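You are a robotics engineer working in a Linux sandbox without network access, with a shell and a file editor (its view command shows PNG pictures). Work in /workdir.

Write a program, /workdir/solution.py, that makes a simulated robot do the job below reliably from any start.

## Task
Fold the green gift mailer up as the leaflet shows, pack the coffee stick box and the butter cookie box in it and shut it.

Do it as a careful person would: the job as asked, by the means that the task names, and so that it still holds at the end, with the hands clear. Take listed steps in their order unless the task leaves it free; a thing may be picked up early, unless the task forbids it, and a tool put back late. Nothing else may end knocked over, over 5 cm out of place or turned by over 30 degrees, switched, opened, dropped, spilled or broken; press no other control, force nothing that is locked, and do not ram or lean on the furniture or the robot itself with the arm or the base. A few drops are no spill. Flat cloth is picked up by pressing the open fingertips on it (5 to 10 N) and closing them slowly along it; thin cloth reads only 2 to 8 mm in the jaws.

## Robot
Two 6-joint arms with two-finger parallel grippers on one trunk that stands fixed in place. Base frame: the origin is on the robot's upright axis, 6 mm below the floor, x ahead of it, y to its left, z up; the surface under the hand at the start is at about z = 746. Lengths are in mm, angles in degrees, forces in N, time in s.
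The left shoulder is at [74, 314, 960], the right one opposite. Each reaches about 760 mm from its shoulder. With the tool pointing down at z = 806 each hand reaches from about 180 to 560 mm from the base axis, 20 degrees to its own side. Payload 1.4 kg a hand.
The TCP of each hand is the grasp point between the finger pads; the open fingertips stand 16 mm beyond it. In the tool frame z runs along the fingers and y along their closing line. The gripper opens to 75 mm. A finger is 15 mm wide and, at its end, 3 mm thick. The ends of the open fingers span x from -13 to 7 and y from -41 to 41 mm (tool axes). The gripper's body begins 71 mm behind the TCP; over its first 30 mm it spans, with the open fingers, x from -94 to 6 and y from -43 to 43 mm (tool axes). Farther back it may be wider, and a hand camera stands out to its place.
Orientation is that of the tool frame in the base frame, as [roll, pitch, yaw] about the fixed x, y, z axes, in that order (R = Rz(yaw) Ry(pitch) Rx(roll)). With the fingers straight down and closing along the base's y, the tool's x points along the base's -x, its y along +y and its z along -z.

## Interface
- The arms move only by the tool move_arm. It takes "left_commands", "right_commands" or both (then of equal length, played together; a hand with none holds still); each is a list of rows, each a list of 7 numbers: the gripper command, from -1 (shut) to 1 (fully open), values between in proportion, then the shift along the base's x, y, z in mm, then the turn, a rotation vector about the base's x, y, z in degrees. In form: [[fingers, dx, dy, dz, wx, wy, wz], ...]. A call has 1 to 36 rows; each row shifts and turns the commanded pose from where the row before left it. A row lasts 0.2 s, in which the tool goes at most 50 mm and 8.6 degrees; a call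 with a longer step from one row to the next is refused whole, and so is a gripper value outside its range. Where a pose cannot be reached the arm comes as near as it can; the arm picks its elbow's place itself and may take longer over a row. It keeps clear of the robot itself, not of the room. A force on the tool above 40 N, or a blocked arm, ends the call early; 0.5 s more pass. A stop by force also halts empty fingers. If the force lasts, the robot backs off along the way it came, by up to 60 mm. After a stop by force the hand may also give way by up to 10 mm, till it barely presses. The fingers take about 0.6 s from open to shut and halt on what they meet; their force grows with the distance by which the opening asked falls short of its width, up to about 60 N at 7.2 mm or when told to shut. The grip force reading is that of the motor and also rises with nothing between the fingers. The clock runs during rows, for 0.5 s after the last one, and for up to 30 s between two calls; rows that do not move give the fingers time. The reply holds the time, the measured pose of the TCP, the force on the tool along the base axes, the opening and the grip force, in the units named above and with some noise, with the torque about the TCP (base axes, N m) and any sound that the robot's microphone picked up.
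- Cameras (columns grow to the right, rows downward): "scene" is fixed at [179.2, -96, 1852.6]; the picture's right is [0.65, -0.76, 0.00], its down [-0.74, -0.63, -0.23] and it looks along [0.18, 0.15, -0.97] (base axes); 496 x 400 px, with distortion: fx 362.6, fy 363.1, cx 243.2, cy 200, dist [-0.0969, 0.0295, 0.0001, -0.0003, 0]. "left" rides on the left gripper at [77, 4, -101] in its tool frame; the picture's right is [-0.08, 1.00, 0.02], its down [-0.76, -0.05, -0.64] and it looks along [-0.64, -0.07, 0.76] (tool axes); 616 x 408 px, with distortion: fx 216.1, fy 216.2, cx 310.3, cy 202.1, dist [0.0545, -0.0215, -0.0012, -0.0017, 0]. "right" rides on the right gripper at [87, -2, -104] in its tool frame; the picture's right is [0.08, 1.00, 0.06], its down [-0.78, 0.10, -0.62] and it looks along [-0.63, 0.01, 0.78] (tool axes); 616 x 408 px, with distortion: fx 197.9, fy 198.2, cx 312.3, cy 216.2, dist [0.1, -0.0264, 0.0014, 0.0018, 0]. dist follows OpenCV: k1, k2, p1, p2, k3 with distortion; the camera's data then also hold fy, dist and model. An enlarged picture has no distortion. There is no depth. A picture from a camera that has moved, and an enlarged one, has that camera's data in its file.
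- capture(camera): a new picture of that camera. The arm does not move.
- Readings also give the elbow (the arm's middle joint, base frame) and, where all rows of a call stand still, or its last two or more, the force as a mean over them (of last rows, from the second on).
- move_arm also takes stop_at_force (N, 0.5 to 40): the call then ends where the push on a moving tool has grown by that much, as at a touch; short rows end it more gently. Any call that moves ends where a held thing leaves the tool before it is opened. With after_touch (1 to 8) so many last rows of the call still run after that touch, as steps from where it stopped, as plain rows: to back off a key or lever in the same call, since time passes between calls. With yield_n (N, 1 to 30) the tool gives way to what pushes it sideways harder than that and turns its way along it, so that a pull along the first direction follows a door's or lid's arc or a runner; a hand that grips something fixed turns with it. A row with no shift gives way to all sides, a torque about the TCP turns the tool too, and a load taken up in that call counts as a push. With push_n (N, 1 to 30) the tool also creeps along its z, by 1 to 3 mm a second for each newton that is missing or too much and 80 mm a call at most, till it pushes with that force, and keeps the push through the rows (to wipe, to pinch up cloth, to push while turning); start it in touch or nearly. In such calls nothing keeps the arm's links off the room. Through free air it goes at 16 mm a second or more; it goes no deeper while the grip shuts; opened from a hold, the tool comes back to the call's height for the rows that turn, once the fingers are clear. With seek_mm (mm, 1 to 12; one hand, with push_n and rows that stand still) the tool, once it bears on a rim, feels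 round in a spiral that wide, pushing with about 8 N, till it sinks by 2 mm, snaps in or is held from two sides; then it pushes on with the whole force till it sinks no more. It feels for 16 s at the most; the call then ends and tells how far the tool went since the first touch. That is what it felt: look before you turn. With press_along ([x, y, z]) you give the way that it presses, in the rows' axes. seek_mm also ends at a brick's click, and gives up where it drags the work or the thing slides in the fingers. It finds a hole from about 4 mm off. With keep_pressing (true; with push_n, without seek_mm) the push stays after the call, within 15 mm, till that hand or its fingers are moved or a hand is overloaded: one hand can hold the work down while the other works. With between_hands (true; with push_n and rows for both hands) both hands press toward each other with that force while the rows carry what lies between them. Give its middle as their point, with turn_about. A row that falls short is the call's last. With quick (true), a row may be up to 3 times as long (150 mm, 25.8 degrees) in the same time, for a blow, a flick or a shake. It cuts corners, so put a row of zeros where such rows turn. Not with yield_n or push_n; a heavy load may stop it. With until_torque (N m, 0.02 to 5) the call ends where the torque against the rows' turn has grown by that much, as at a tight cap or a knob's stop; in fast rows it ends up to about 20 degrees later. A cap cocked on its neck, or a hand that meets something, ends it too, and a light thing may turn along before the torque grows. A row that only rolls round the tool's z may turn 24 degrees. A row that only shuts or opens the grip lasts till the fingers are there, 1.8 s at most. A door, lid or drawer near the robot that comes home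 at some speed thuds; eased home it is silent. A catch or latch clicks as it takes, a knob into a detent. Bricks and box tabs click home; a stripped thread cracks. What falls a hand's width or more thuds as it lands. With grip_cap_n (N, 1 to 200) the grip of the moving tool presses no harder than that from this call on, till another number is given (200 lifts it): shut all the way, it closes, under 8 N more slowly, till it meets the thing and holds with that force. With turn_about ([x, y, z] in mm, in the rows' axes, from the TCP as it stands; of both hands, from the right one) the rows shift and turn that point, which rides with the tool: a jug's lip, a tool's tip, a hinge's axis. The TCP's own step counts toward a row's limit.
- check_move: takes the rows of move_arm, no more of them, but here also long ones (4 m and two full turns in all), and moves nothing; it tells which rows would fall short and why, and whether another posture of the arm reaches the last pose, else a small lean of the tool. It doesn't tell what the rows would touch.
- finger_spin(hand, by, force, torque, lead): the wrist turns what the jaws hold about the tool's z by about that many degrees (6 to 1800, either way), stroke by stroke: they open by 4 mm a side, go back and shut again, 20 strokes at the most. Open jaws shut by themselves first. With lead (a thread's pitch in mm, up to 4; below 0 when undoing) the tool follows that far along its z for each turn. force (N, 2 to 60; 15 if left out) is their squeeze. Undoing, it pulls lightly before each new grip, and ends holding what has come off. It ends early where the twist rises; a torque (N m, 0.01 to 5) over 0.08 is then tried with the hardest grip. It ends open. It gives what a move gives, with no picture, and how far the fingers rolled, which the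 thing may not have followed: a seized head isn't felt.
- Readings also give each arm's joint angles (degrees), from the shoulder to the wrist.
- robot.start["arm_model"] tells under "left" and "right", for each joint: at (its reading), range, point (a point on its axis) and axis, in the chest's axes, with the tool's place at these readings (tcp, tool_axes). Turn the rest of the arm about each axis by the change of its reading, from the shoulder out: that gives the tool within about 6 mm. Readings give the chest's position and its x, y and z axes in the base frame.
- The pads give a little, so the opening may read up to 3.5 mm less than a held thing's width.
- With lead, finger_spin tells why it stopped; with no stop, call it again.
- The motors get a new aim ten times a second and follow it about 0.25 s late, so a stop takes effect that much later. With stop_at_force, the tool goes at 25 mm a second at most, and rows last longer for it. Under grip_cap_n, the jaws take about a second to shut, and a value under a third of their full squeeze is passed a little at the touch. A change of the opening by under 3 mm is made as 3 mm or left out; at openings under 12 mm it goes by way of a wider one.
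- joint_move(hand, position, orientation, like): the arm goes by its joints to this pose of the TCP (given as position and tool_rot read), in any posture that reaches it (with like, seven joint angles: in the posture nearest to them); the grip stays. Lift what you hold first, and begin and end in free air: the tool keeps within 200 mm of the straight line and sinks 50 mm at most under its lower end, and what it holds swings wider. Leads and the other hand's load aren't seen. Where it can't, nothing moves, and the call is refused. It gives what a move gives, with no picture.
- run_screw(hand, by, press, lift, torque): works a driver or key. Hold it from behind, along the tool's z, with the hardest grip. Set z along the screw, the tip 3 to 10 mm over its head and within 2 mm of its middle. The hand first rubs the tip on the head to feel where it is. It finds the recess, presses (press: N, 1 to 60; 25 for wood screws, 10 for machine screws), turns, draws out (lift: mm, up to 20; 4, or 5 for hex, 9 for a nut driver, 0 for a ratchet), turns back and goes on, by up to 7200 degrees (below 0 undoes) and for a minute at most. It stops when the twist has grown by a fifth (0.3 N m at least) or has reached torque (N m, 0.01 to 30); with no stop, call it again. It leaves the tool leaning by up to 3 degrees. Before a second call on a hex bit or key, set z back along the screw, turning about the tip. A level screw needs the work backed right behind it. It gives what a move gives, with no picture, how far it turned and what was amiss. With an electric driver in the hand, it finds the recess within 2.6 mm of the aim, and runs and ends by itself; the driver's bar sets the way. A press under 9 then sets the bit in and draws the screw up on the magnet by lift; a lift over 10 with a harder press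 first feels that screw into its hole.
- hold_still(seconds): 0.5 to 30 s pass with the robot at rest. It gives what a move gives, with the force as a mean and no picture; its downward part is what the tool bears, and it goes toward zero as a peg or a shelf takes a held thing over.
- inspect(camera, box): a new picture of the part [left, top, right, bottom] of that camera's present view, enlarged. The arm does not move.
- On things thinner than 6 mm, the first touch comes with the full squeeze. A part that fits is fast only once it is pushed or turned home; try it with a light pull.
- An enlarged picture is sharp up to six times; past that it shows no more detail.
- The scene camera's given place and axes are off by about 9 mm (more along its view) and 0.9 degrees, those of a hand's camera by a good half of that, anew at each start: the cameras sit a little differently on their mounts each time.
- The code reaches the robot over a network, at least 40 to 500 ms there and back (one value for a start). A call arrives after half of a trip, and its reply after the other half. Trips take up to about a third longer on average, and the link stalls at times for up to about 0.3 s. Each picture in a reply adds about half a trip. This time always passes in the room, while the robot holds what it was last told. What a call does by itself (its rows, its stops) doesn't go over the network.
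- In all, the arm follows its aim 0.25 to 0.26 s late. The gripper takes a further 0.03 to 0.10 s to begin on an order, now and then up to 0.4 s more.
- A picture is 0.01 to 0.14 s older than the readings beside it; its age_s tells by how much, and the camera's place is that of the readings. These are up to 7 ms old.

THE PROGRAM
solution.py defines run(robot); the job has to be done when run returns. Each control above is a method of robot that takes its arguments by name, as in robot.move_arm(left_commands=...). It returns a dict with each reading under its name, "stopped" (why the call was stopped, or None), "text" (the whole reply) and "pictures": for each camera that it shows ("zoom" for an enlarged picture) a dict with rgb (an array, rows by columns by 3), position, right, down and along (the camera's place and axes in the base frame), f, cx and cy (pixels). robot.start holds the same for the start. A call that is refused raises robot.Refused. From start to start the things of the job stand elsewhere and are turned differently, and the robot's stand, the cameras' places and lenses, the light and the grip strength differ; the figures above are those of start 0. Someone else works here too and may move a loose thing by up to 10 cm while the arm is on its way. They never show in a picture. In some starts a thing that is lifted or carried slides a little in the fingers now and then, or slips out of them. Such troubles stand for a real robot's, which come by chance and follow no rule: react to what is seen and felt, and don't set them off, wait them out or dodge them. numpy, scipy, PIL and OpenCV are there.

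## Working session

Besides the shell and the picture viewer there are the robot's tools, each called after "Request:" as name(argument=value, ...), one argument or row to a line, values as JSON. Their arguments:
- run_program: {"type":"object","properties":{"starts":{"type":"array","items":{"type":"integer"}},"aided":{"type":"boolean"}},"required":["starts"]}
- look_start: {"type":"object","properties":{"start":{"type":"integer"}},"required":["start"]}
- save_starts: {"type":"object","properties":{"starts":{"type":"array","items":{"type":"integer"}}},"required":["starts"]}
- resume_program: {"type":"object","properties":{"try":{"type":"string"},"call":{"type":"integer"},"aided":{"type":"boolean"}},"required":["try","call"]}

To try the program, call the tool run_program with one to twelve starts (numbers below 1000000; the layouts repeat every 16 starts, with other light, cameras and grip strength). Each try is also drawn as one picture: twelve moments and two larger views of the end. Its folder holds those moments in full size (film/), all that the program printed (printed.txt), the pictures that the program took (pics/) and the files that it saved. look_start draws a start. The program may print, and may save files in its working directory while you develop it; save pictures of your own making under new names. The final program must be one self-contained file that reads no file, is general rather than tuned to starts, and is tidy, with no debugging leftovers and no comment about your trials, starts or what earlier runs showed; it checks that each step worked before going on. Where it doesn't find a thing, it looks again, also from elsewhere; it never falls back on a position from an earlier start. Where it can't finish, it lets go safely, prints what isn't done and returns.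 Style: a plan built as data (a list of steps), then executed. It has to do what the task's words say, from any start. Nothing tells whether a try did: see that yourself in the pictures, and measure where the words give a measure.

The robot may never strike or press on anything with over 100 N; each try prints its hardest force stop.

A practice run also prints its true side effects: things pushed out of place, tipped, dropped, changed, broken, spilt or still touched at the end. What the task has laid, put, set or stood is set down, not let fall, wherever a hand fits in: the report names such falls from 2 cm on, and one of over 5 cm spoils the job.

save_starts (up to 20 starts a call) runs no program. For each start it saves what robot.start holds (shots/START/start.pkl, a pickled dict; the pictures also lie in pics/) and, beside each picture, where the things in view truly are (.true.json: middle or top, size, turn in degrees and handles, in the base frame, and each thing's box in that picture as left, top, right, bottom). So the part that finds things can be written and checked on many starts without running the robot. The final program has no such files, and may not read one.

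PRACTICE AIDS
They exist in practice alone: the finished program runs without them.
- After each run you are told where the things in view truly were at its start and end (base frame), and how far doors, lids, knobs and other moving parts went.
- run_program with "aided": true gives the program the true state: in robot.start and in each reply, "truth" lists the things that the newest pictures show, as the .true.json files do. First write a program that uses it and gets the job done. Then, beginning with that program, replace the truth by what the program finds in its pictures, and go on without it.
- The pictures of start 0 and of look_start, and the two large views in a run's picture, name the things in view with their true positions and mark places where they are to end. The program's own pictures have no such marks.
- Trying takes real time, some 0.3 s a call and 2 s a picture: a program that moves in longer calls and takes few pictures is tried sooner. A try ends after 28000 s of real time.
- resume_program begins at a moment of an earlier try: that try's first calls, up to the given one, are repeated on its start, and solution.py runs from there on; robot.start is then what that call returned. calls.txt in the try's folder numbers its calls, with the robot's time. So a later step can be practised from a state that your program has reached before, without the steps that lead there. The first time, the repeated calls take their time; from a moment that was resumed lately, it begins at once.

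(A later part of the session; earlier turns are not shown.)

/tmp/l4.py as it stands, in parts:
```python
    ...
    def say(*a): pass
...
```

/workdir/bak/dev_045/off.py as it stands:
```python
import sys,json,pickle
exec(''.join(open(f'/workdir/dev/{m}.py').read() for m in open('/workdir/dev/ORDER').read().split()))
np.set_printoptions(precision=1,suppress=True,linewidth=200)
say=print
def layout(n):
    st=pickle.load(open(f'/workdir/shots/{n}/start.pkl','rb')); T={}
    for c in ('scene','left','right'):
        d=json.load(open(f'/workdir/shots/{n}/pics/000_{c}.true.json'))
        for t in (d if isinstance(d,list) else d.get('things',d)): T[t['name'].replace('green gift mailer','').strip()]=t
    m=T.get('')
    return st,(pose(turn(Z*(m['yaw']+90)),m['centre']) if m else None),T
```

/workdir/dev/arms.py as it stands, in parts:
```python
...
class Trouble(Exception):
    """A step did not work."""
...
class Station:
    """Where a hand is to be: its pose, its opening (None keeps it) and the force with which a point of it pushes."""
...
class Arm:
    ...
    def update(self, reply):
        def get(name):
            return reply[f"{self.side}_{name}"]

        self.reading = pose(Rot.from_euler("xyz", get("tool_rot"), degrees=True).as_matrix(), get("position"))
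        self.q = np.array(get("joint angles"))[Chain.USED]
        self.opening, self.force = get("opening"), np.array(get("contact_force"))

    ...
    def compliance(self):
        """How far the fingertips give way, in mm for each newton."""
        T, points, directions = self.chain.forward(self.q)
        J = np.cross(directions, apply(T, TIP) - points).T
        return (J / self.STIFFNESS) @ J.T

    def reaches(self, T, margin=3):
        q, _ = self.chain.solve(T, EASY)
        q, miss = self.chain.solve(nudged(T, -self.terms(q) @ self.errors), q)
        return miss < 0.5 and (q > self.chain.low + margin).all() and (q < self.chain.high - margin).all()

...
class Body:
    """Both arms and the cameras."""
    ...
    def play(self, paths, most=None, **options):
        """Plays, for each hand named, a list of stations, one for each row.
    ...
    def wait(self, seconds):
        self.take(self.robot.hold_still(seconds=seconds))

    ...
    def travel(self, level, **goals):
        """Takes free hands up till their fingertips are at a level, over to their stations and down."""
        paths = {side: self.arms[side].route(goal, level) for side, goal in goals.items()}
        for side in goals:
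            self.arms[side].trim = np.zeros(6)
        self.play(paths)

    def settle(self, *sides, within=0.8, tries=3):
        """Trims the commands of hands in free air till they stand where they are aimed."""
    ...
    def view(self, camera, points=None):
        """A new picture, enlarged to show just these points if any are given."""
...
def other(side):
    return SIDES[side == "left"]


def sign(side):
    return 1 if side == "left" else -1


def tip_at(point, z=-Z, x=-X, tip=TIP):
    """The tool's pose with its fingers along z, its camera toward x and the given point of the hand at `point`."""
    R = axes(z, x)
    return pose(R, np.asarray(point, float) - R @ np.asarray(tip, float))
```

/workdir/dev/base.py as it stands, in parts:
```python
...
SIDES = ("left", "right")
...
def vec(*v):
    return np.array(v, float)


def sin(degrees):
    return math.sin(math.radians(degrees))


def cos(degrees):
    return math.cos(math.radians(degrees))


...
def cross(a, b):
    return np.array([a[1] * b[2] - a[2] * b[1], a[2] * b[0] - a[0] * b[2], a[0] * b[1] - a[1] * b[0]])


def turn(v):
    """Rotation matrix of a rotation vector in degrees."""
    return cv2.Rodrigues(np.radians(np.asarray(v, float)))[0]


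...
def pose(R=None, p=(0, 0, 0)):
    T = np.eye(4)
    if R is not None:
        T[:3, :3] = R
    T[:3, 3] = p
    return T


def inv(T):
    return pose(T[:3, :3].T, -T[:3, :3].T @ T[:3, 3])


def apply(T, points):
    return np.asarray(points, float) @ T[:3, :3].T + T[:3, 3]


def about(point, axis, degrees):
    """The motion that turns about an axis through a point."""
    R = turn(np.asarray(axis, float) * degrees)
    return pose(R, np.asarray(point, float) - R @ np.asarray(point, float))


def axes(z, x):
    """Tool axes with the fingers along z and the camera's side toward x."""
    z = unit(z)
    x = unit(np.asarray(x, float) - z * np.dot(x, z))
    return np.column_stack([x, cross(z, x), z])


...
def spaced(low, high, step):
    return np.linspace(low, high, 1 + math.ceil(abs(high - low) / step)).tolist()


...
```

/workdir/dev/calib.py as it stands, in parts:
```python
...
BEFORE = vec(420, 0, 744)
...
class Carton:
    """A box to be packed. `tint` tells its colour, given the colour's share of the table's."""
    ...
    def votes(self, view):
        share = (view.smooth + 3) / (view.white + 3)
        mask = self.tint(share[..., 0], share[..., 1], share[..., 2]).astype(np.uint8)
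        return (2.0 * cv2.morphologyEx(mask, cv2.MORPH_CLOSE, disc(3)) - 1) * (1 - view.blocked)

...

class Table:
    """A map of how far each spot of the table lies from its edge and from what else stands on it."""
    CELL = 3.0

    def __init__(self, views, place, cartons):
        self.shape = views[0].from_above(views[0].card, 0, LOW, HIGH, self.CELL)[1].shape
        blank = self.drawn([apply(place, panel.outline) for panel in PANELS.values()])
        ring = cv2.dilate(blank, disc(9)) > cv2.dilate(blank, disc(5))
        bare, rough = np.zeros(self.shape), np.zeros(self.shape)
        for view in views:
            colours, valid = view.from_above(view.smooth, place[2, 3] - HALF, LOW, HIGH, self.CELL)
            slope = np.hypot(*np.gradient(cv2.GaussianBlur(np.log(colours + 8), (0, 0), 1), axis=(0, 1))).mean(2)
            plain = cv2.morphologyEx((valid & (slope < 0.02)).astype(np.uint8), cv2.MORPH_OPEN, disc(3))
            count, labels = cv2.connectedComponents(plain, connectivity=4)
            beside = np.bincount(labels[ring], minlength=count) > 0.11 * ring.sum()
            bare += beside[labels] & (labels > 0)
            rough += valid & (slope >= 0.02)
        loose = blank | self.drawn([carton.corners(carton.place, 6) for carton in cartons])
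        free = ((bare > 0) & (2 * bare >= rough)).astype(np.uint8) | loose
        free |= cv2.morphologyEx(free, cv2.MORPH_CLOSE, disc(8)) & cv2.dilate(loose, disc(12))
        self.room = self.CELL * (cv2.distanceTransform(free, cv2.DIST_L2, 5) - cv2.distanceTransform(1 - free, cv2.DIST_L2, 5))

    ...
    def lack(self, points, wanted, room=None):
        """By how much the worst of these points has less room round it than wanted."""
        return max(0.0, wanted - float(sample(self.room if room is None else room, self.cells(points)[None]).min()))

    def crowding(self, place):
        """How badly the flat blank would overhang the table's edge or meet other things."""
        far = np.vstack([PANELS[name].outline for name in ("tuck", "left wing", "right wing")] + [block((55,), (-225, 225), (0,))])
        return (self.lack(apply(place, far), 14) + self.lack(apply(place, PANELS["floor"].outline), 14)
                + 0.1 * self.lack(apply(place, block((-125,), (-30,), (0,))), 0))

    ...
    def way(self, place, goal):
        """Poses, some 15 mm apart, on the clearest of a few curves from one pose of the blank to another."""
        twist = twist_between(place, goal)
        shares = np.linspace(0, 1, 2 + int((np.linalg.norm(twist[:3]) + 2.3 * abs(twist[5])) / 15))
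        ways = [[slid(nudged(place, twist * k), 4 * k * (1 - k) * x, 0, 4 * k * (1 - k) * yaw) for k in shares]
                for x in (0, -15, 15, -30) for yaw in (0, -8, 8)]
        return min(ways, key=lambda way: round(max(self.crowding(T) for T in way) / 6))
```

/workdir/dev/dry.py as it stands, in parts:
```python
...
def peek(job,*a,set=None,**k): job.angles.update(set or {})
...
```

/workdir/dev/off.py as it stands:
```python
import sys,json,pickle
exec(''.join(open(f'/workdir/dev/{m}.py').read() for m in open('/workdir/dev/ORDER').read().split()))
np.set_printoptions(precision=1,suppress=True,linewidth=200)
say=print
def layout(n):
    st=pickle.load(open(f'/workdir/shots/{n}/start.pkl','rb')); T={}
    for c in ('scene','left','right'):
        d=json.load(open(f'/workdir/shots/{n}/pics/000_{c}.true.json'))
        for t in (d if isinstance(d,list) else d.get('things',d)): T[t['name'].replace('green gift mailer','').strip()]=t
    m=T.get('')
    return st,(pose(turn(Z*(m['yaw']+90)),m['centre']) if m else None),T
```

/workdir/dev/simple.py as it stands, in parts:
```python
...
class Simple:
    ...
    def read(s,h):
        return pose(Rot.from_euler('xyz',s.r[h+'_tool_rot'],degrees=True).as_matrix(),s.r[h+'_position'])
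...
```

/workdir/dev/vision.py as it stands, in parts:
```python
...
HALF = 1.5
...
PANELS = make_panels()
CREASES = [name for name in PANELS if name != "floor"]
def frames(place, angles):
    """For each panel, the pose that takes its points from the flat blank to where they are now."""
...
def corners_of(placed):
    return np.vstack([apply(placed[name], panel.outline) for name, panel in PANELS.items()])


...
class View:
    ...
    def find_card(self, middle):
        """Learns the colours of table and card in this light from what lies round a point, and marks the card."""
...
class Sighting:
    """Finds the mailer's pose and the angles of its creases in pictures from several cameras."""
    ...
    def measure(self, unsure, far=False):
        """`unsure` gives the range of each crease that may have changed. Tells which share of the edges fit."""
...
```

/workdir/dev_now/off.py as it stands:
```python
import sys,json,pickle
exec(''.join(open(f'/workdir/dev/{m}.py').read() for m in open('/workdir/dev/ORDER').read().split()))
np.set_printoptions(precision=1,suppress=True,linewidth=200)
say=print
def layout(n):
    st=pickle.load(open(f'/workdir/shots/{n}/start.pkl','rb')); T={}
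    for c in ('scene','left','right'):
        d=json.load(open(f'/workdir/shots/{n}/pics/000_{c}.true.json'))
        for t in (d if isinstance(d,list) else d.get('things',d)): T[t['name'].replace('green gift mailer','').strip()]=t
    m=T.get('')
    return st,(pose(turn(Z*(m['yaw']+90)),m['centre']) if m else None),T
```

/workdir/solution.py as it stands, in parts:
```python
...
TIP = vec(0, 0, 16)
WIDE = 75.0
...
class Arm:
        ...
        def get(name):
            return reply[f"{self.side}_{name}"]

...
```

View /workdir/pics/m.png

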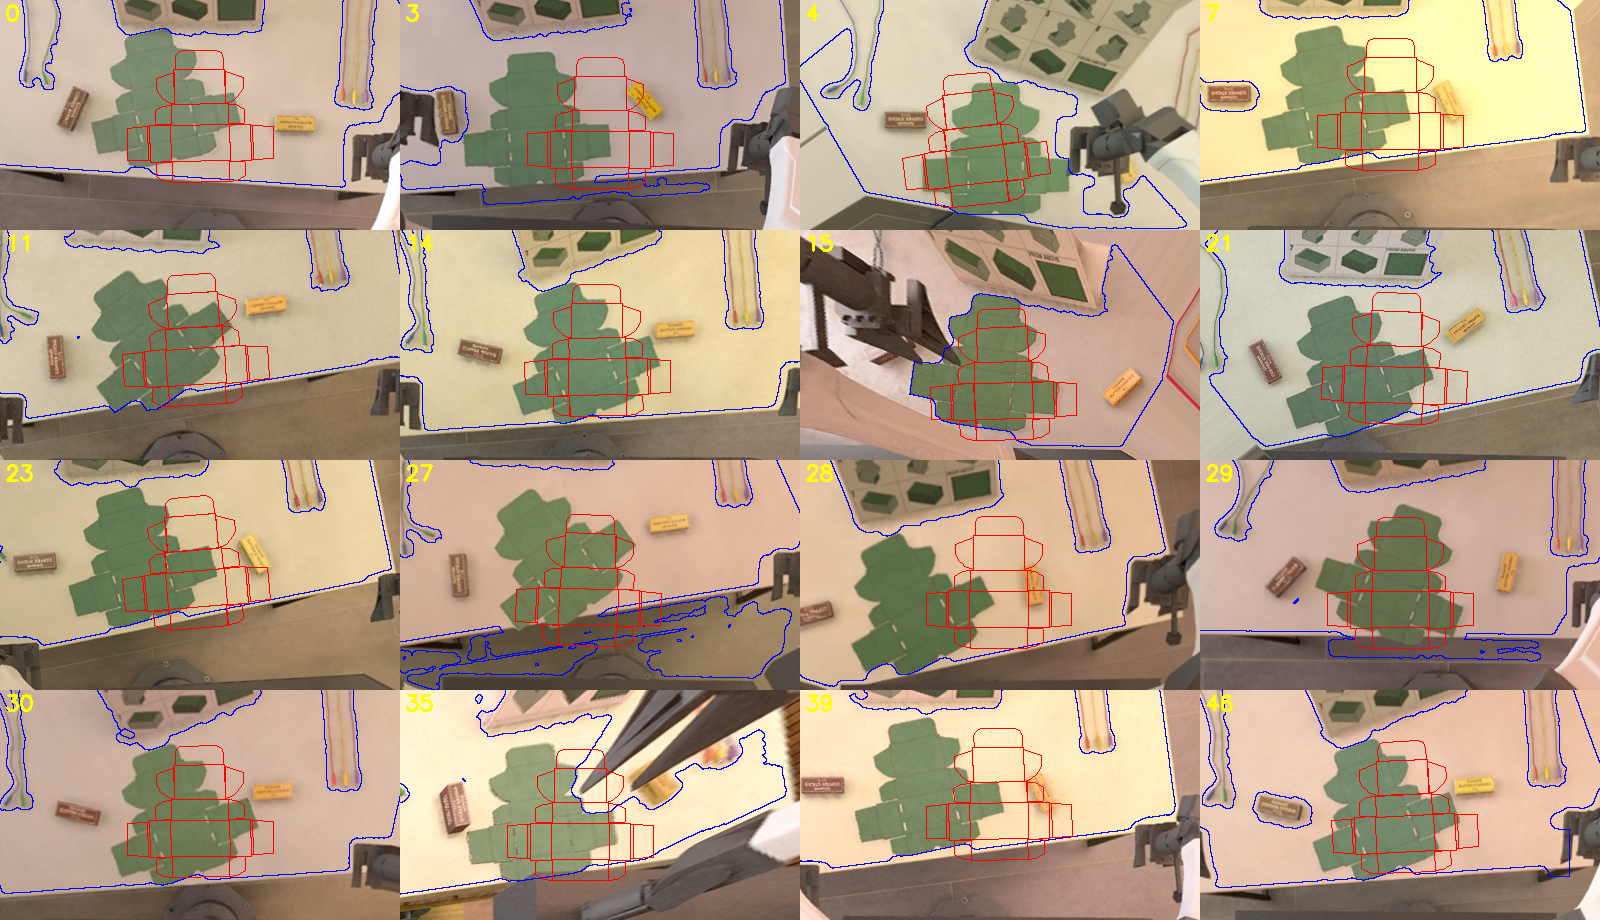

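```bash
cd /workdir && python3 - <<'E'
s=open('dev/calib.py').read()
s=s.replace('''            slope = np.hypot(*np.gradient(cv2.GaussianBlur(np.log(colours + 8), (0, 0), 1), axis=(0, 1))).mean(2)
''','''            colours = cv2.GaussianBlur(np.log(colours + 8), (0, 0), 1)
            slope = np.hypot(*np.gradient(colours, axis=(0, 1))).mean(2)
''')
s=s.replace('''            count, labels = cv2.connectedComponents(plain, connectivity=4)
            beside = np.bincount(labels[ring], minlength=count) > 0.11 * ring.sum()
            bare += beside[labels] & (labels > 0)
''','''            count, labels = cv2.connectedComponents(plain, connectivity=4)
            bright = colours.mean(2) > np.log(view.white + 8).mean() - 0.22
            beside = np.bincount(labels[ring & bright], minlength=count) > 0.06 * ring.sum()
            bare += beside[labels] & (labels > 0)
''')
s=s.replace('''        mask = self.tint(share[..., 0], share[..., 1], share[..., 2]).astype(np.uint8)
''','''        mask = self.tint(share[..., 0], share[..., 1], share[..., 2]).astype(np.uint8)
''')
s=s.replace('self.lack(apply(place, far), 14) + self.lack(apply(place, PANELS["floor"].outline), 14)','2 * self.lack(apply(place, far), 6) + 2 * self.lack(apply(place, PANELS["floor"].outline), 6)')
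s=s.replace('''class Table:''','''def brown(r, g, b):
    return (g < 0.62) & (r > 0.92 * g) & (r < 0.75) & (b > 0.5 * g)


def yellow(r, g, b):
    return (b < 0.8 * g) & (r > 0.92 * g) & (r > 0.7)


class Table:''')
open('dev/calib.py','w').write(s)
s=open('/tmp/l4.py').read()
a=s.index("    cs=["); b=s.index("    def say")
s=s[:a]+"    cs=[Carton('coffee stick box',(125,46,19),brown),Carton('butter cookie box',(115,44,19),yellow)]\n"+s[b:]
open('/tmp/l4.py','w').write(s)
E
python3 /tmp/l4.py 3 7 27 29 46 18 22 32 37 38 45 24 | sed 's/array//g'
cat > dev/fold.py <<'E'


# ---------------------------------------------------------------- handling the mailer

CORNER = vec(6, 0, 16)
PRESS, HOLD, DRAG = 15.0, 18.0, 10.0
UPRIGHT_LID = 240


def attitude(camera, lean=0.0, toward=X, tilt=0.0):
    """Tool axes: fingers down, the hand's top leaning toward its camera and then tilted toward another side."""
    return turn(cross(Z, toward) * tilt) @ turn(cross(Z, camera) * lean) @ axes(-Z, camera)


def finger(R, toward, gap):
    """The end of the finger that stands on the given side, in the tool frame."""
    return CORNER + np.sign(R[:, 1] @ toward) * (gap / 2 + 1.1) * Y


def springs_to(angle):
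    """Where a crease comes to rest once it has been folded so far."""
    return 0.56 * (angle - 8)


class Hinge:
    """Polar places about a crease: `out` points along the panel at no angle, `up` the way that it folds."""

    def __init__(self, origin, out, up):
        self.origin, self.out, self.up = np.asarray(origin, float), out, up

    def along(self, angle):
        return cos(angle) * self.out + sin(angle) * self.up

    def ahead(self, angle):
        return self.along(angle + 90)

    def point(self, angle, radius, behind=HALF):
        return self.origin + radius * self.along(angle) - behind * self.ahead(angle)


class Hands:
    """What the hands can do with the mailer. Places and forces are given in the mailer's frame."""

    def __init__(self, robot):
        self.body, self.place = Body(robot), pose(p=BEFORE)
        self.angles, self.unsure = dict.fromkeys(CREASES, 0.0), {}
        self.holding, self.pinched = {}, {}

    def at(self, point, R, gap=None, force=(0, 0, 0), tip=CORNER):
        T = self.place @ pose(R, np.asarray(point, float) - R @ tip)
        return Station(T, gap, self.place[:3, :3] @ np.asarray(force, float), tip)

    def tip(self, side, tip=CORNER):
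        return apply(inv(self.place) @ self.body.arms[side].tool, tip)

    def hinge(self, name, x=0.0, y=0.0):
        """The crease of a panel as it now lies, at the place along it that the flat blank has at x or y."""
        panel = PANELS[name]
        T = frames(np.eye(4), self.angles)[panel.parent]
        return Hinge(apply(T, panel.pivot + (x, y, 0)), T[:3, :3] @ cross(Z, panel.axis), T[:3, 2])

    def move(self, side, stations, speed=20.0, **options):
        self.body.move(speed, **options, **{side: stations})

    def reach(self, side, station, height):
        """Takes a free hand over the given height to a station."""
        self.body.travel(self.place[2, 3] + height, **{side: station})
        self.body.settle(side)

    def aside(self, *sides, height=100, shift=(0, 0, 0)):
        """Takes hands to where they look at the mailer from its sides."""
        self.body.travel(self.place[2, 3] + height, **{
            side: self.at((vec(-25, 215, 120) + shift) * (1, sign(side), 1), attitude(-X, 8, sign(side) * Y, 33), 0) for side in sides})

    def look(self):
        """Measures where the mailer lies, and the creases that may have changed, with all cameras that are free."""
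        free = [side for side in SIDES if side not in self.holding and side not in self.pinched]
        for shift in ((0, 0, 0), (-30, 50, 50), (20, 90, 20)):
            if free:
                self.aside(*free, shift=shift)
            outline = corners_of(frames(self.place, self.angles))
            views = [self.body.view(camera, None if any(shift) else outline).find_card(self.place[:3, 3])
                     for camera in ("scene", *free)]
            for far in (False, True):
                sighting = Sighting(views, self.place, self.angles)
                share = sighting.measure(self.unsure, far)
                judge(self, sighting, share)  # dev
                if share > 0.42:
                    self.place, self.angles, self.unsure = sighting.place, sighting.angles, {}
                    return
        raise Trouble("the mailer cannot be made out")

    def hold(self, side, point, height, R=None):
        """Presses the mailer onto the table, the hand tilted out of the other one's way."""
        point, R = vec(*point, HALF)[:3], attitude(-X, 0, sign(side) * Y, 36) if R is None else R
        self.reach(side, self.at(point + 7 * Z, R, 0, tip=TIP), height)
        self.holding[side] = self.at(point - 2 * Z, R, 0, -HOLD * Z, TIP)
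        self.move(side, [self.at(point - 2 * Z, R, tip=TIP), self.holding[side]], 5)

    def push(self, side, station, speed):
        """Moves a hand that pushes on the mailer. If the other one holds it down, that one leans against the push."""
        held = self.holding.get(other(side))
        brace = {other(side): [Station(held.T, None, held.push[:3] - vec(0.6, 0.6, 0) * station.push[:3])]} if held else {}
        self.body.move(speed, **{side: [station]}, **brace)

    def let_go(self, *sides, gap=None, rise=30):
        """Ends the hands' push, opens them and draws them back along their fingers."""
        tools = {side: self.body.arms[side].tool for side in sides}
        for side in sides:
            self.holding.pop(side, None)
            self.pinched.pop(side, None)
        self.body.move(**{side: [Station(T)] for side, T in tools.items()})
        self.body.move(12, **{side: [Station(T, gap), Station(T @ pose(p=-Z * rise))] for side, T in tools.items()})

    def follow(self, side, path, speed=9.0, more=0.5):
        """Pushes along a path of (point, axes, opening, tip, way, expected force), harder where the hand lags."""
        arm = self.body.arms[side]
        for point, R, gap, tip, way, force, *besides in path:
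            for _ in range(3):
                self.push(side, self.at(point, R, gap, max(force + more, 0) * way + sum(besides), tip), speed)
                push = self.place[:3, :3] @ way
                lag = (point - self.tip(side, tip)) @ way
                say('  fol', point, self.tip(side, tip) - point, force + more, arm.opening)
                more = float(np.clip(more + 0.7 * lag / (push @ arm.compliance() @ push), -3, 4))
                if lag < 6 or more == 4:
                    break
        return more

    def pinch(self, side, panel, grip, height, approach=45):
        """Takes a panel by its faces. `grip` is the tool's pose on the flat blank."""
        T = frames(self.place, self.angles)[panel] @ grip
        self.reach(side, Station(T @ pose(p=-approach * Z), 30), height)
        self.move(side, [Station(T, 30)], 15)
        self.body.settle(side)
        self.move(side, [Station(T, 0)] * 3, squeeze=60)
        self.body.wait(0.5)
        self.pinched[side] = (panel, grip)
        say('   pinched', self.body.arms[side].opening)
        if not 0.8 < self.body.arms[side].opening < 6:
            raise Trouble(f"the {side} hand missed the {panel}")

    def pinching(self, side, angles, press=0.0, on=(0, 0)):
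        """The station of a pinching hand for these angles, as it presses a point of the floor onto the table."""
        panel, grip = self.pinched[side]
        T = frames(self.place, angles)[panel] @ grip
        return Station(T, 0, -press * Z, apply(inv(T) @ self.place, (*on, 0)))

    def bend(self, side, goals, press, on):
        """Takes the pinched panel along as creases turn to their goals."""
        count = max(math.ceil(sum(abs(goal - self.angles[name]) for name, goal in goals.items()) / 6), 1)
        path = [self.pinching(side, {n: a + (goals.get(n, a) - a) * k / count for n, a in self.angles.items()}, press, on)
                for k in range(count + 1)]
        self.move(side, path[:1])
        self.body.play({side: path[1:]}, 36)
        self.angles.update(goals)

    def slide(self, way):
        """Presses on the flat blank with both hands and takes it along a list of poses."""
        def spot(side, place):
            return apply(place, (25, sign(side) * 122, HALF))

        def station(side, place, rise, force=(0, 0, 0)):
            R = attitude(sign(side) * Y, 15)
            return Station(pose(R, spot(side, place) + rise * Z - R @ CORNER), 0, force, CORNER)

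        self.body.travel(self.place[2, 3] + 70, **{side: station(side, self.place, 10) for side in SIDES})
        self.body.settle(*SIDES, within=2)
        self.holding = {side: station(side, self.place, -2, -DRAG * Z) for side in SIDES}
        self.body.move(5, **{side: [station(side, self.place, -2), self.holding[side]] for side in SIDES})
        more = {side: np.zeros(3) for side in SIDES}
        for place in way[1:] + way[-1:] * 4:
            stations = {}
            for side in SIDES:
                lag = (spot(side, place) - apply(self.body.arms[side].tool, CORNER)) * (1, 1, 0)
                pull = 0.4 * DRAG * lag / max(np.linalg.norm(lag), 10)
                stations[side] = [station(side, place, -2, pull + more[side] - DRAG * Z)]
            self.body.move(16, **stations)
            lags = {side: (spot(side, place) - apply(self.body.arms[side].tool, CORNER)) * (1, 1, 0) for side in SIDES}
            more = {side: np.clip(more[side] + 0.07 * lags[side], -3, 3) for side in SIDES}
            say('  slide', *lags.values(), *more.values())
            if place is way[-1] and max(np.linalg.norm(lag) for lag in lags.values()) < 4:
                break
        self.place = way[-1]
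        self.let_go(*SIDES)

    def pry(self, side, hinge, length, rest, camera, lean, tilt, height):
        """Lifts a panel with one hand: one finger presses beside the crease, the other takes the cut edge along."""
        span = length * cos(rest) + HALF * sin(rest)
        gap = min(WIDE, span + 20)
        heel = hinge.origin + (span + 3.4 - gap) * hinge.out + HALF * Z

        def station(angle, rise, press=0.0, share=0.0, asked=gap, width=gap):
            R = attitude(camera, lean, -hinge.out, angle)
            tip = finger(R, -hinge.out, width)
            return Station(self.at(heel + rise * Z, R, tip=tip).T, asked, -press * Z, tip * vec(1, 1 - 2 * share, 1))

        self.reach(side, station(-4.5, 8), height)
        self.move(side, [station(-4.5, 0), station(-3.5, -1, PRESS, 0.25)], 4)
        self.move(side, [station(-3.5, -1, PRESS, 0.15, span - 6, gap - 5)] * 2, squeeze=10)
        self.body.wait(0.5)
        say('  caught', self.body.arms[side].opening - span)
        self.body.play({side: [station(a, -1, PRESS, -0.1, span - 6, gap - 5 - a / 10) for a in np.linspace(1, tilt, 9)]}, 36)
        say('  tilted', self.body.arms[side].opening - span)
        self.move(side, [station(tilt, -1, 5), station(tilt, 0), station(tilt - 10, 15)])

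    def fold_over(self, side, hinge, length, rest, camera, lean, tilt, most, wait, height):
        """Gets the shut fingers behind a raised edge and folds its panel nearly flat, so that it springs back upright."""
        R = attitude(camera, lean, hinge.out, tilt)
        tip = finger(R, -hinge.out, 2.2)

        def place(angle, back=0.0):
            point = hinge.point(angle, length) + back * hinge.out - 15 * hinge.along(max(angle, 79.5 - tilt))
            return vec(*point[:2], max(point[2], 2))

        self.reach(side, self.at(place(rest, 9 + 15 * sin(10 + tilt)), R, 0, tip=tip), height)
        self.follow(side, [(place(a), R, 0, tip, hinge.ahead(a), most * (a - rest) / (165 - rest))
                           for a in np.linspace(rest, 165, 11)])
        self.push(side, self.at(place(170), R, force=-(most + 2) * Z, tip=tip), 9)
        self.body.wait(wait)
        peek(self, 'over', side)  # dev
        self.move(side, [self.at(place(165), R, tip=tip)])
        self.move(side, [self.at(place(a), R, tip=tip) for a in (145, 125, 105, 85, 70)], 12)
        self.let_go(side, rise=45)
        self.aside(side)
        self.let_go(other(side), rise=45)

    def roll_front_ear(self, side):
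        """Rolls the hand with a pinched front ear, so far that the ear springs back to a right angle."""
        s, ear = sign(side), f"{side} front ear"
        wall, arm, on = self.angles["front"], self.body.arms[side], (-50, s * 55)

        def possible(grip, angle):
            return arm.reaches(frames(self.place, {"front": 84, ear: angle})[ear] @ grip)

        grips = [tip_at((-54 - 28, s * (85 + 38), 0), X, way * Y) for way in (-s, s)]
        grip = grips[0] if possible(grips[0], self.angles[ear]) else grips[1]
        most = max(angle for angle in range(42, 163, 4) if possible(grip, angle))
        self.pinch(side, ear, grip, 80)
        self.bend(side, {"front": 80}, 8, on)
        self.bend(side, {ear: most}, 8, on)
        self.body.wait(3)
        self.bend(side, {ear: 0.58 * most}, 8, on)
        self.bend(side, {"front": min(wall, 88)}, 4, on)
        self.let_go(side, gap=30, rise=55)

    def raise_back(self, last):
        """Raises the back wall hand over hand by its standing ears. The hand `last` is left holding it."""
        for side, lean, goal in ((last, 5, 27), (other(last), 7, 60), (last, 11, 87)):
            s, ear, lean = sign(side), f"{side} back ear", lean - self.angles["back"]
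            if self.angles["back"] < goal - 5:
                self.pinch(side, ear, tip_at((54 + 28, s * (85 + 30), 0), vec(sin(lean), -s * cos(lean), 0), -X, (-3, 0, 5)), 90)
                self.bend(side, {ear: 90}, 6, (45, s * 70))
                if other(side) in self.pinched:
                    self.let_go(other(side), gap=30, rise=60)
                self.bend(side, {"back": goal}, 8, (45, s * 70))
                self.unsure = {"back": (goal - 15, goal + 8), "lid": (-3, 9)}
                self.look()
                self.pinched[side] = (ear, inv(frames(self.place, self.angles)[ear]) @ self.body.arms[side].aim)

    def curl(self, side):
        """Curls a side flap up and over the ears with one finger. The other hand rocks the mailer to let it in."""
        s = sign(side)
        outer = Hinge((-15, s * 88, 0), s * Y, Z)

        def step(wall, curl, tilt, gap, overlap=17):
            whole = wall + curl
            crease = outer.point(wall, 63.2, 0) + 6.9 * outer.along(wall + curl / 2)
            point = crease + 60 * outer.along(whole) - 2.5 * outer.ahead(whole) - overlap * outer.along(max(whole, 79.5 - tilt))
            R = attitude(-X, 24, s * Y, tilt)
            return vec(*point[:2], max(point[2], 2)), R, gap, finger(R, -s * Y, gap), outer.ahead(min(whole, 180)), whole / 80

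        holder, on = other(side), (20, -s * 50)
        level = self.pinching(holder, self.angles)
        self.move(holder, [level, Station(about(apply(self.place, (0, -s * 89.5, -HALF)), self.place[:3, 0], s * 6.5) @ level.T)], 10)
        point, R, _, tip = step(7, 8, 40, 0)[:4]
        self.reach(side, self.at(point + 25 * s * Y, R, 0, tip=tip), 90)
        more = self.follow(side, [step(7, 8, 40, 0)])
        peek(self, 'rocked', side)  # dev
        self.move(holder, [level, self.pinching(holder, self.angles, 10, on)], 10)
        path = [step(7 + 73 * k, 8 + 67 * k, 40, np.interp(k, (0.3, 0.6), (0, 74)), 17 + 5 * min(3 * k, 1))
                for k in np.linspace(0.1, 1, 8)]
        path += [step(*row) for row in ((85, 80, 40, 66, 21), (90, 80, 35, 51, 20), (90, 92, 25, 50, 19), (90, 105, 15, 49, 18),
                                        (90, 120, 5, 46, 17), (90, 135, 0, 40, 16), (90, 150, 0, 32, 15))]
        self.follow(side, path, 12, more)
        peek(self, 'curled', side)  # dev

    def seat(self, side):
        """Squeezes the double wall, and lets the fingers slide down it till both its tabs have clicked into their slots."""
        s, arm = sign(side), self.body.arms[side]

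        def pinch(width, tilt, squeeze, press):
            R = attitude(-X, 21, s * Y, tilt)
            self.move(side, [self.at((-10, s * 90.6, 18), R, 0, -press * Z, finger(R, s * Y, width))] * 2, 6, squeeze=squeeze)
            say('  seat', width, tilt, squeeze, press, arm.opening, self.tip(side))

        self.body.clicks = 0
        for tilt in (4, 8, 10, 10):
            pinch(20, tilt, 60, 2)
            if arm.opening < 11:
                break
        if not 6 < arm.opening < 13:
            raise Trouble(f"the {side} side wall did not roll over")
        for squeeze, press in ((60, 2), (15, 8), (15, 16), (11, 18), (20, 20)):
            if self.body.clicks < 2:
                pinch(10, 0, squeeze, press)
        pinch(10, 0, 60, 4)
        self.angles.update({f"{side} {name}": angle for name, angle in DOUBLE_WALL.items()}, front=90.0, back=90.0)
        self.pinched[side] = ("floor", inv(self.place) @ arm.aim)
        return self.body.clicks >= 2

    def hold_tuck(self, side):
        s = sign(side)
        self.pinch(side, "tuck", tip_at((248, s * 25, 0), (-cos(40), -s * sin(40), 0), s * Y), UPRIGHT_LID, 55)
        self.bend(side, {}, 6, (50, s * 10))

    def swing_wing(self, side, most):
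        """Swings a wing of the upright lid round with one finger, pinches it toward the lid and lets it spring back."""
        s, wing = sign(side), self.hinge(f"{side} wing", x=170)
        R, rest = attitude(-s * Y, -45), self.angles[f"{side} wing"]

        def step(angle):
            gap = float(np.interp(angle, (120, 145), (50, 31)))
            return wing.point(angle, 37, 2.5), R, gap, finger(R, -X, gap), wing.ahead(angle), min((angle - rest) / 12, 2.6)

        point, _, gap, tip = step(rest - 22)[:4]
        self.reach(side, self.at((point[0], s * 155, point[2]), R, gap, tip=tip), 110)
        self.move(side, [self.at(point, R, tip=tip)])
        self.follow(side, [step(angle) for angle in spaced(rest, 145, 20)], 12)
        gap = 3 + 37 * sin(most)
        self.move(side, [self.at(wing.point(180, 37 * -cos(most), -2.6), R, gap, tip=finger(R, X, gap))] * 3, 8, squeeze=60)
        self.body.wait(1)
        self.move(side, [self.at(step(angle)[0], R, 50, tip=tip) for angle in (120, 90, 60)]
                  + [self.at((25, s * 155, point[2]), R, tip=tip)], 15)

    def roll_tuck(self, side):
        """Rolls the hand with the pinched tuck flap as far as the wrist goes."""
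        arm = self.body.arms[side]
        most = max(a for a in range(50, 100, 2) if arm.reaches(self.pinching(side, {**self.angles, "tuck": a}).T))
        self.bend(side, {"tuck": most}, 0, (54, 0))
        self.body.wait(3)
        self.bend(side, {"tuck": springs_to(most)}, 0, (54, 0))
        self.let_go(side, gap=30, rise=55)

    def draw_lid(self, side):
        """One finger draws the lid down by its tuck flap and steers that in, while the other comes to press the lid home."""
        s, rest = sign(side), vec(self.angles["lid"], self.angles["tuck"])

        def spot(panel, x, lid, tuck):
            return apply(frames(np.eye(4), {**self.angles, "lid": lid, "tuck": tuck})[panel], (x, s * 15, -2.5))

        def draw(lid, tuck):
            R, point = attitude(s * Y, 40), spot("tuck", 256, lid, tuck)
            ways = np.degrees([spot("tuck", 256, lid + 1, tuck) - point, spot("tuck", 256, lid, tuck + 1) - point])
            moments = (260, 190) * np.clip(((lid, tuck) - rest) / 35, 0, 1)
            return point, R, 50, np.linalg.pinv(ways) @ moments, finger(R, -X, 50)

        def press(lid, tilt, gap, tucking):
            R = attitude(s * Y, 40, -X, tilt)
            return spot("lid", 172, lid, 0), R, gap, finger(R, X, gap), vec(-cos(lid), 0, -sin(lid)), 4, tucking * X

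        self.reach(side, self.at(*draw(rest[0], rest[1] - 15)), UPRIGHT_LID - 15)
        more = np.zeros(3)
        for row in (rest, rest + (11, 4), rest + (22, 8), (33, rest[1] + 15), (37, 68), (40, 82), (43, 96), (47, 108), (51, 115)):
            point, R, gap, force, tip = draw(*row)
            for _ in range(3):
                self.push(side, self.at(point, R, gap, force + more, tip), 12)
                lag = (point - self.tip(side, tip)) * (1, 0, 1)
                say('  draw', vec(*row), -lag, force, more)
                more = np.clip(more + lag * (0.1, 0, 0.2), -3, 3)
                if np.linalg.norm(lag) < 5:
                    break
        more = self.follow(side, [press(lid, lid - 50, 50, 5.5) for lid in (54, 58, 62, 66)], 12)
        peek(self, 'tucked', side)  # dev
        self.follow(side, [press(*row) for row in ((70, 12, 56, 2), (75, 2, 62, 0), (81, -6, 68, 0), (87, -10, 72, 0),
                                                   (92, -10, 72, 0))], 12, more)
        self.let_go(side, rise=40)
E
sed -i 's/^UPRIGHT_LID = 240/UPRIGHT_LID = 240\nDOUBLE_WALL = {"outer": 90.0, "top": 82.0, "inner": 98.0, "front ear": 90.0, "back ear": 90.0}/' dev/fold.py
```

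```text
3 0.88 0.8 [24.8 -7.6 -3. ] None (([1.4, 2.4]), 2) [412.   0.] 1 3 31
7 0.94 0.84 [ 5.4  0.3 -1. ] (([-7.9, -1.1]), 0) (([0.3, 1.4]), 1) [438.  32.] 0 6 6
27 0.9 0.8 [ 28.  -23.2  -1. ] (([-4.9, -1.6]), -1) (([1.2, 0.9]), -2) [452.  10.] 6 7 7
29 0.83 0.79 [-24.5  -0.5   1. ] (([-2.3, -4.5]), 1) (([ 0.5, -0.2]), 1) [408.  -2.] 1 0 1
46 0.91 0.78 [11.5  1.5  0. ] (([-3.2, -3.8]), 0) (([ 2., -0.]), 1) [410. -14.] 2 0 1
18 0.45 0.82 [-9.5 10.5 -1. ] None (([-0.7,  0.3]), 0) [364.  12.] 3 0 56
22 0.65 0.85 [ 10.4 -10.2   1. ] (([-5. , -3.4]), 0) (([-1. ,  1.9]), 1) [392.  92.] 4 0 33
32 0.86 0.8 [-18.6  -6.7   0. ] (([-3.6, -1.6]), 0) (([ 2.9, -1.3]), 3) [414.  90.] 13 0 10
37 0.81 0.8 [13.5  1.5 -1. ] None (([-2.1, -1.2]), 0) [388. -10.] 2 2 34
38 0.8 0.77 [10.4 -5.2  1. ] None None [348.  80.] 14 0 34
45 0.8 0.82 [ 7.6  4.7 -3. ] (([-1.4, -0.6]), 2) (([-2.9,  1. ]), 0) [416.   0.] 1 2 2
24 0.71 0.8 [ 0.6 -8.   0. ] (([-2.6, -1.5]), 0) (([-2.1, -2. ]), 2) [416.  88.] 6 0 10
```

```bash
cd /workdir && ls && cat mk.sh && cat dev/ORDER && wc -l dev/*.py && cat dev/base.py
```

```text
__pycache__
bak
dev
last.sh
mk.sh
mont.py
pics
runs
shots
show_truth.py
solution.py
start0
#!/bin/bash
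# mk.sh EXPERIMENT [checkpoint.pkl]
cd /workdir
{ for f in $(cat dev/ORDER); do cat dev/$f.py; done; cat dev/devtools.py dev/steps.py; if [ -n "$2" ]; then echo "CK='$(base64 -w0 $2)'"; else echo "CK=None"; fi; cat dev/$1.py; } > solution.py
python3 -m py_compile solution.py
base vision arms calib fold
   275 dev/arms.py
   127 dev/base.py
   259 dev/calib.py
    18 dev/dbg.py
   100 dev/devtools.py
    69 dev/dry.py
    24 dev/e1.py
    20 dev/e2.py
    16 dev/e3.py
    23 dev/e4.py
    33 dev/e5.py
    21 dev/e6.py
    16 dev/e7.py
     2 dev/e8.py
    14 dev/e9.py
   377 dev/fold.py
    11 dev/off.py
    14 dev/ov.py
    60 dev/simple.py
    51 dev/steps.py
   389 dev/vision.py
    26 dev/vt.py
  1945 total
import copy
import math
import re
from collections import namedtuple

import numpy as np
import cv2
from scipy.spatial.transform import Rotation as Rot

SIDES = ("left", "right")
X, Y, Z = np.eye(3)


def vec(*v):
    return np.array(v, float)


def sin(degrees):
    return math.sin(math.radians(degrees))


def cos(degrees):
    return math.cos(math.radians(degrees))


def unit(v):
    v = np.asarray(v, float)
    return v / np.linalg.norm(v)


def cross(a, b):
    return np.array([a[1] * b[2] - a[2] * b[1], a[2] * b[0] - a[0] * b[2], a[0] * b[1] - a[1] * b[0]])


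def turn(v):
    """Rotation matrix of a rotation vector in degrees."""
    return cv2.Rodrigues(np.radians(np.asarray(v, float)))[0]


def turn_of(R):
    """Rotation vector, in degrees, of a rotation matrix."""
    return np.degrees(Rot.from_matrix(R).as_rotvec())


def pose(R=None, p=(0, 0, 0)):
    T = np.eye(4)
    if R is not None:
        T[:3, :3] = R
    T[:3, 3] = p
    return T


def inv(T):
    return pose(T[:3, :3].T, -T[:3, :3].T @ T[:3, 3])


def apply(T, points):
    return np.asarray(points, float) @ T[:3, :3].T + T[:3, 3]


def about(point, axis, degrees):
    """The motion that turns about an axis through a point."""
    R = turn(np.asarray(axis, float) * degrees)
    return pose(R, np.asarray(point, float) - R @ np.asarray(point, float))


def axes(z, x):
    """Tool axes with the fingers along z and the camera's side toward x."""
    z = unit(z)
    x = unit(np.asarray(x, float) - z * np.dot(x, z))
    return np.column_stack([x, cross(z, x), z])


def heading(T):
    return math.degrees(math.atan2(T[1, 0], T[0, 0]))


def spaced(low, high, step):
    return np.linspace(low, high, 1 + math.ceil(abs(high - low) / step)).tolist()


def block(xs, ys, zs):
    return np.array([(x, y, z) for x in xs for y in ys for z in zs], float)


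class Chain:
    """Forward and inverse kinematics of one arm."""
    USED = [0, 1, 3, 4, 5, 6]

    def __init__(self, start, side):
        model = start["arm_model"][side]
        self.chest = pose(np.array(start["chest axes"], float).T, start["chest position"])
        self.at = np.array(model["at"])[self.USED]
        self.low, self.high = (np.array(model["range"])[self.USED] + (1, -1)).T
        self.point = np.array(model["point"])[self.USED]
        self.axis = np.array([unit(model["axis"][i]) for i in self.USED])
        self.tool = pose(Rot.from_matrix(np.array(model["tool_axes"]).T).as_matrix(), model["tcp"])

    def forward(self, q):
        """The tool's pose, and a point on each joint's axis and its direction."""
        T, points, directions = self.chest, [], []
        for point, axis, change in zip(self.point, self.axis, q - self.at):
            points.append(T[:3, :3] @ point + T[:3, 3])
            directions.append(T[:3, :3] @ axis)
            T = T @ about(point, axis, change)
        return T @ self.tool, np.array(points), np.array(directions)

    def jacobian(self, q):
        """The tool's pose and its change (mm, degrees) for a degree of each joint."""
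        T, points, directions = self.forward(q)
        return T, np.vstack([np.radians(np.cross(directions, T[:3, 3] - points)).T, directions.T])

    def solve(self, goal, q):
        """Joint angles near q for a pose, and by how much they miss it."""
        weight = vec(1, 1, 1, 3, 3, 3)
        for _ in range(40):
            T, J = self.jacobian(q)
            miss = np.r_[goal[:3, 3] - T[:3, 3], turn_of(goal[:3, :3] @ T[:3, :3].T)] * weight
            if np.linalg.norm(miss) < 0.05:
                break
            J = J * weight[:, None]
            step = np.linalg.solve(J.T @ J + 0.02 * np.eye(6), J.T @ miss)
            moved = np.clip(q + step * min(1, 25 / np.abs(step).max()), self.low, self.high)
            if np.abs(moved - q).max() < 1e-3:
                break
            q = moved
        return q, np.linalg.norm(miss)
```

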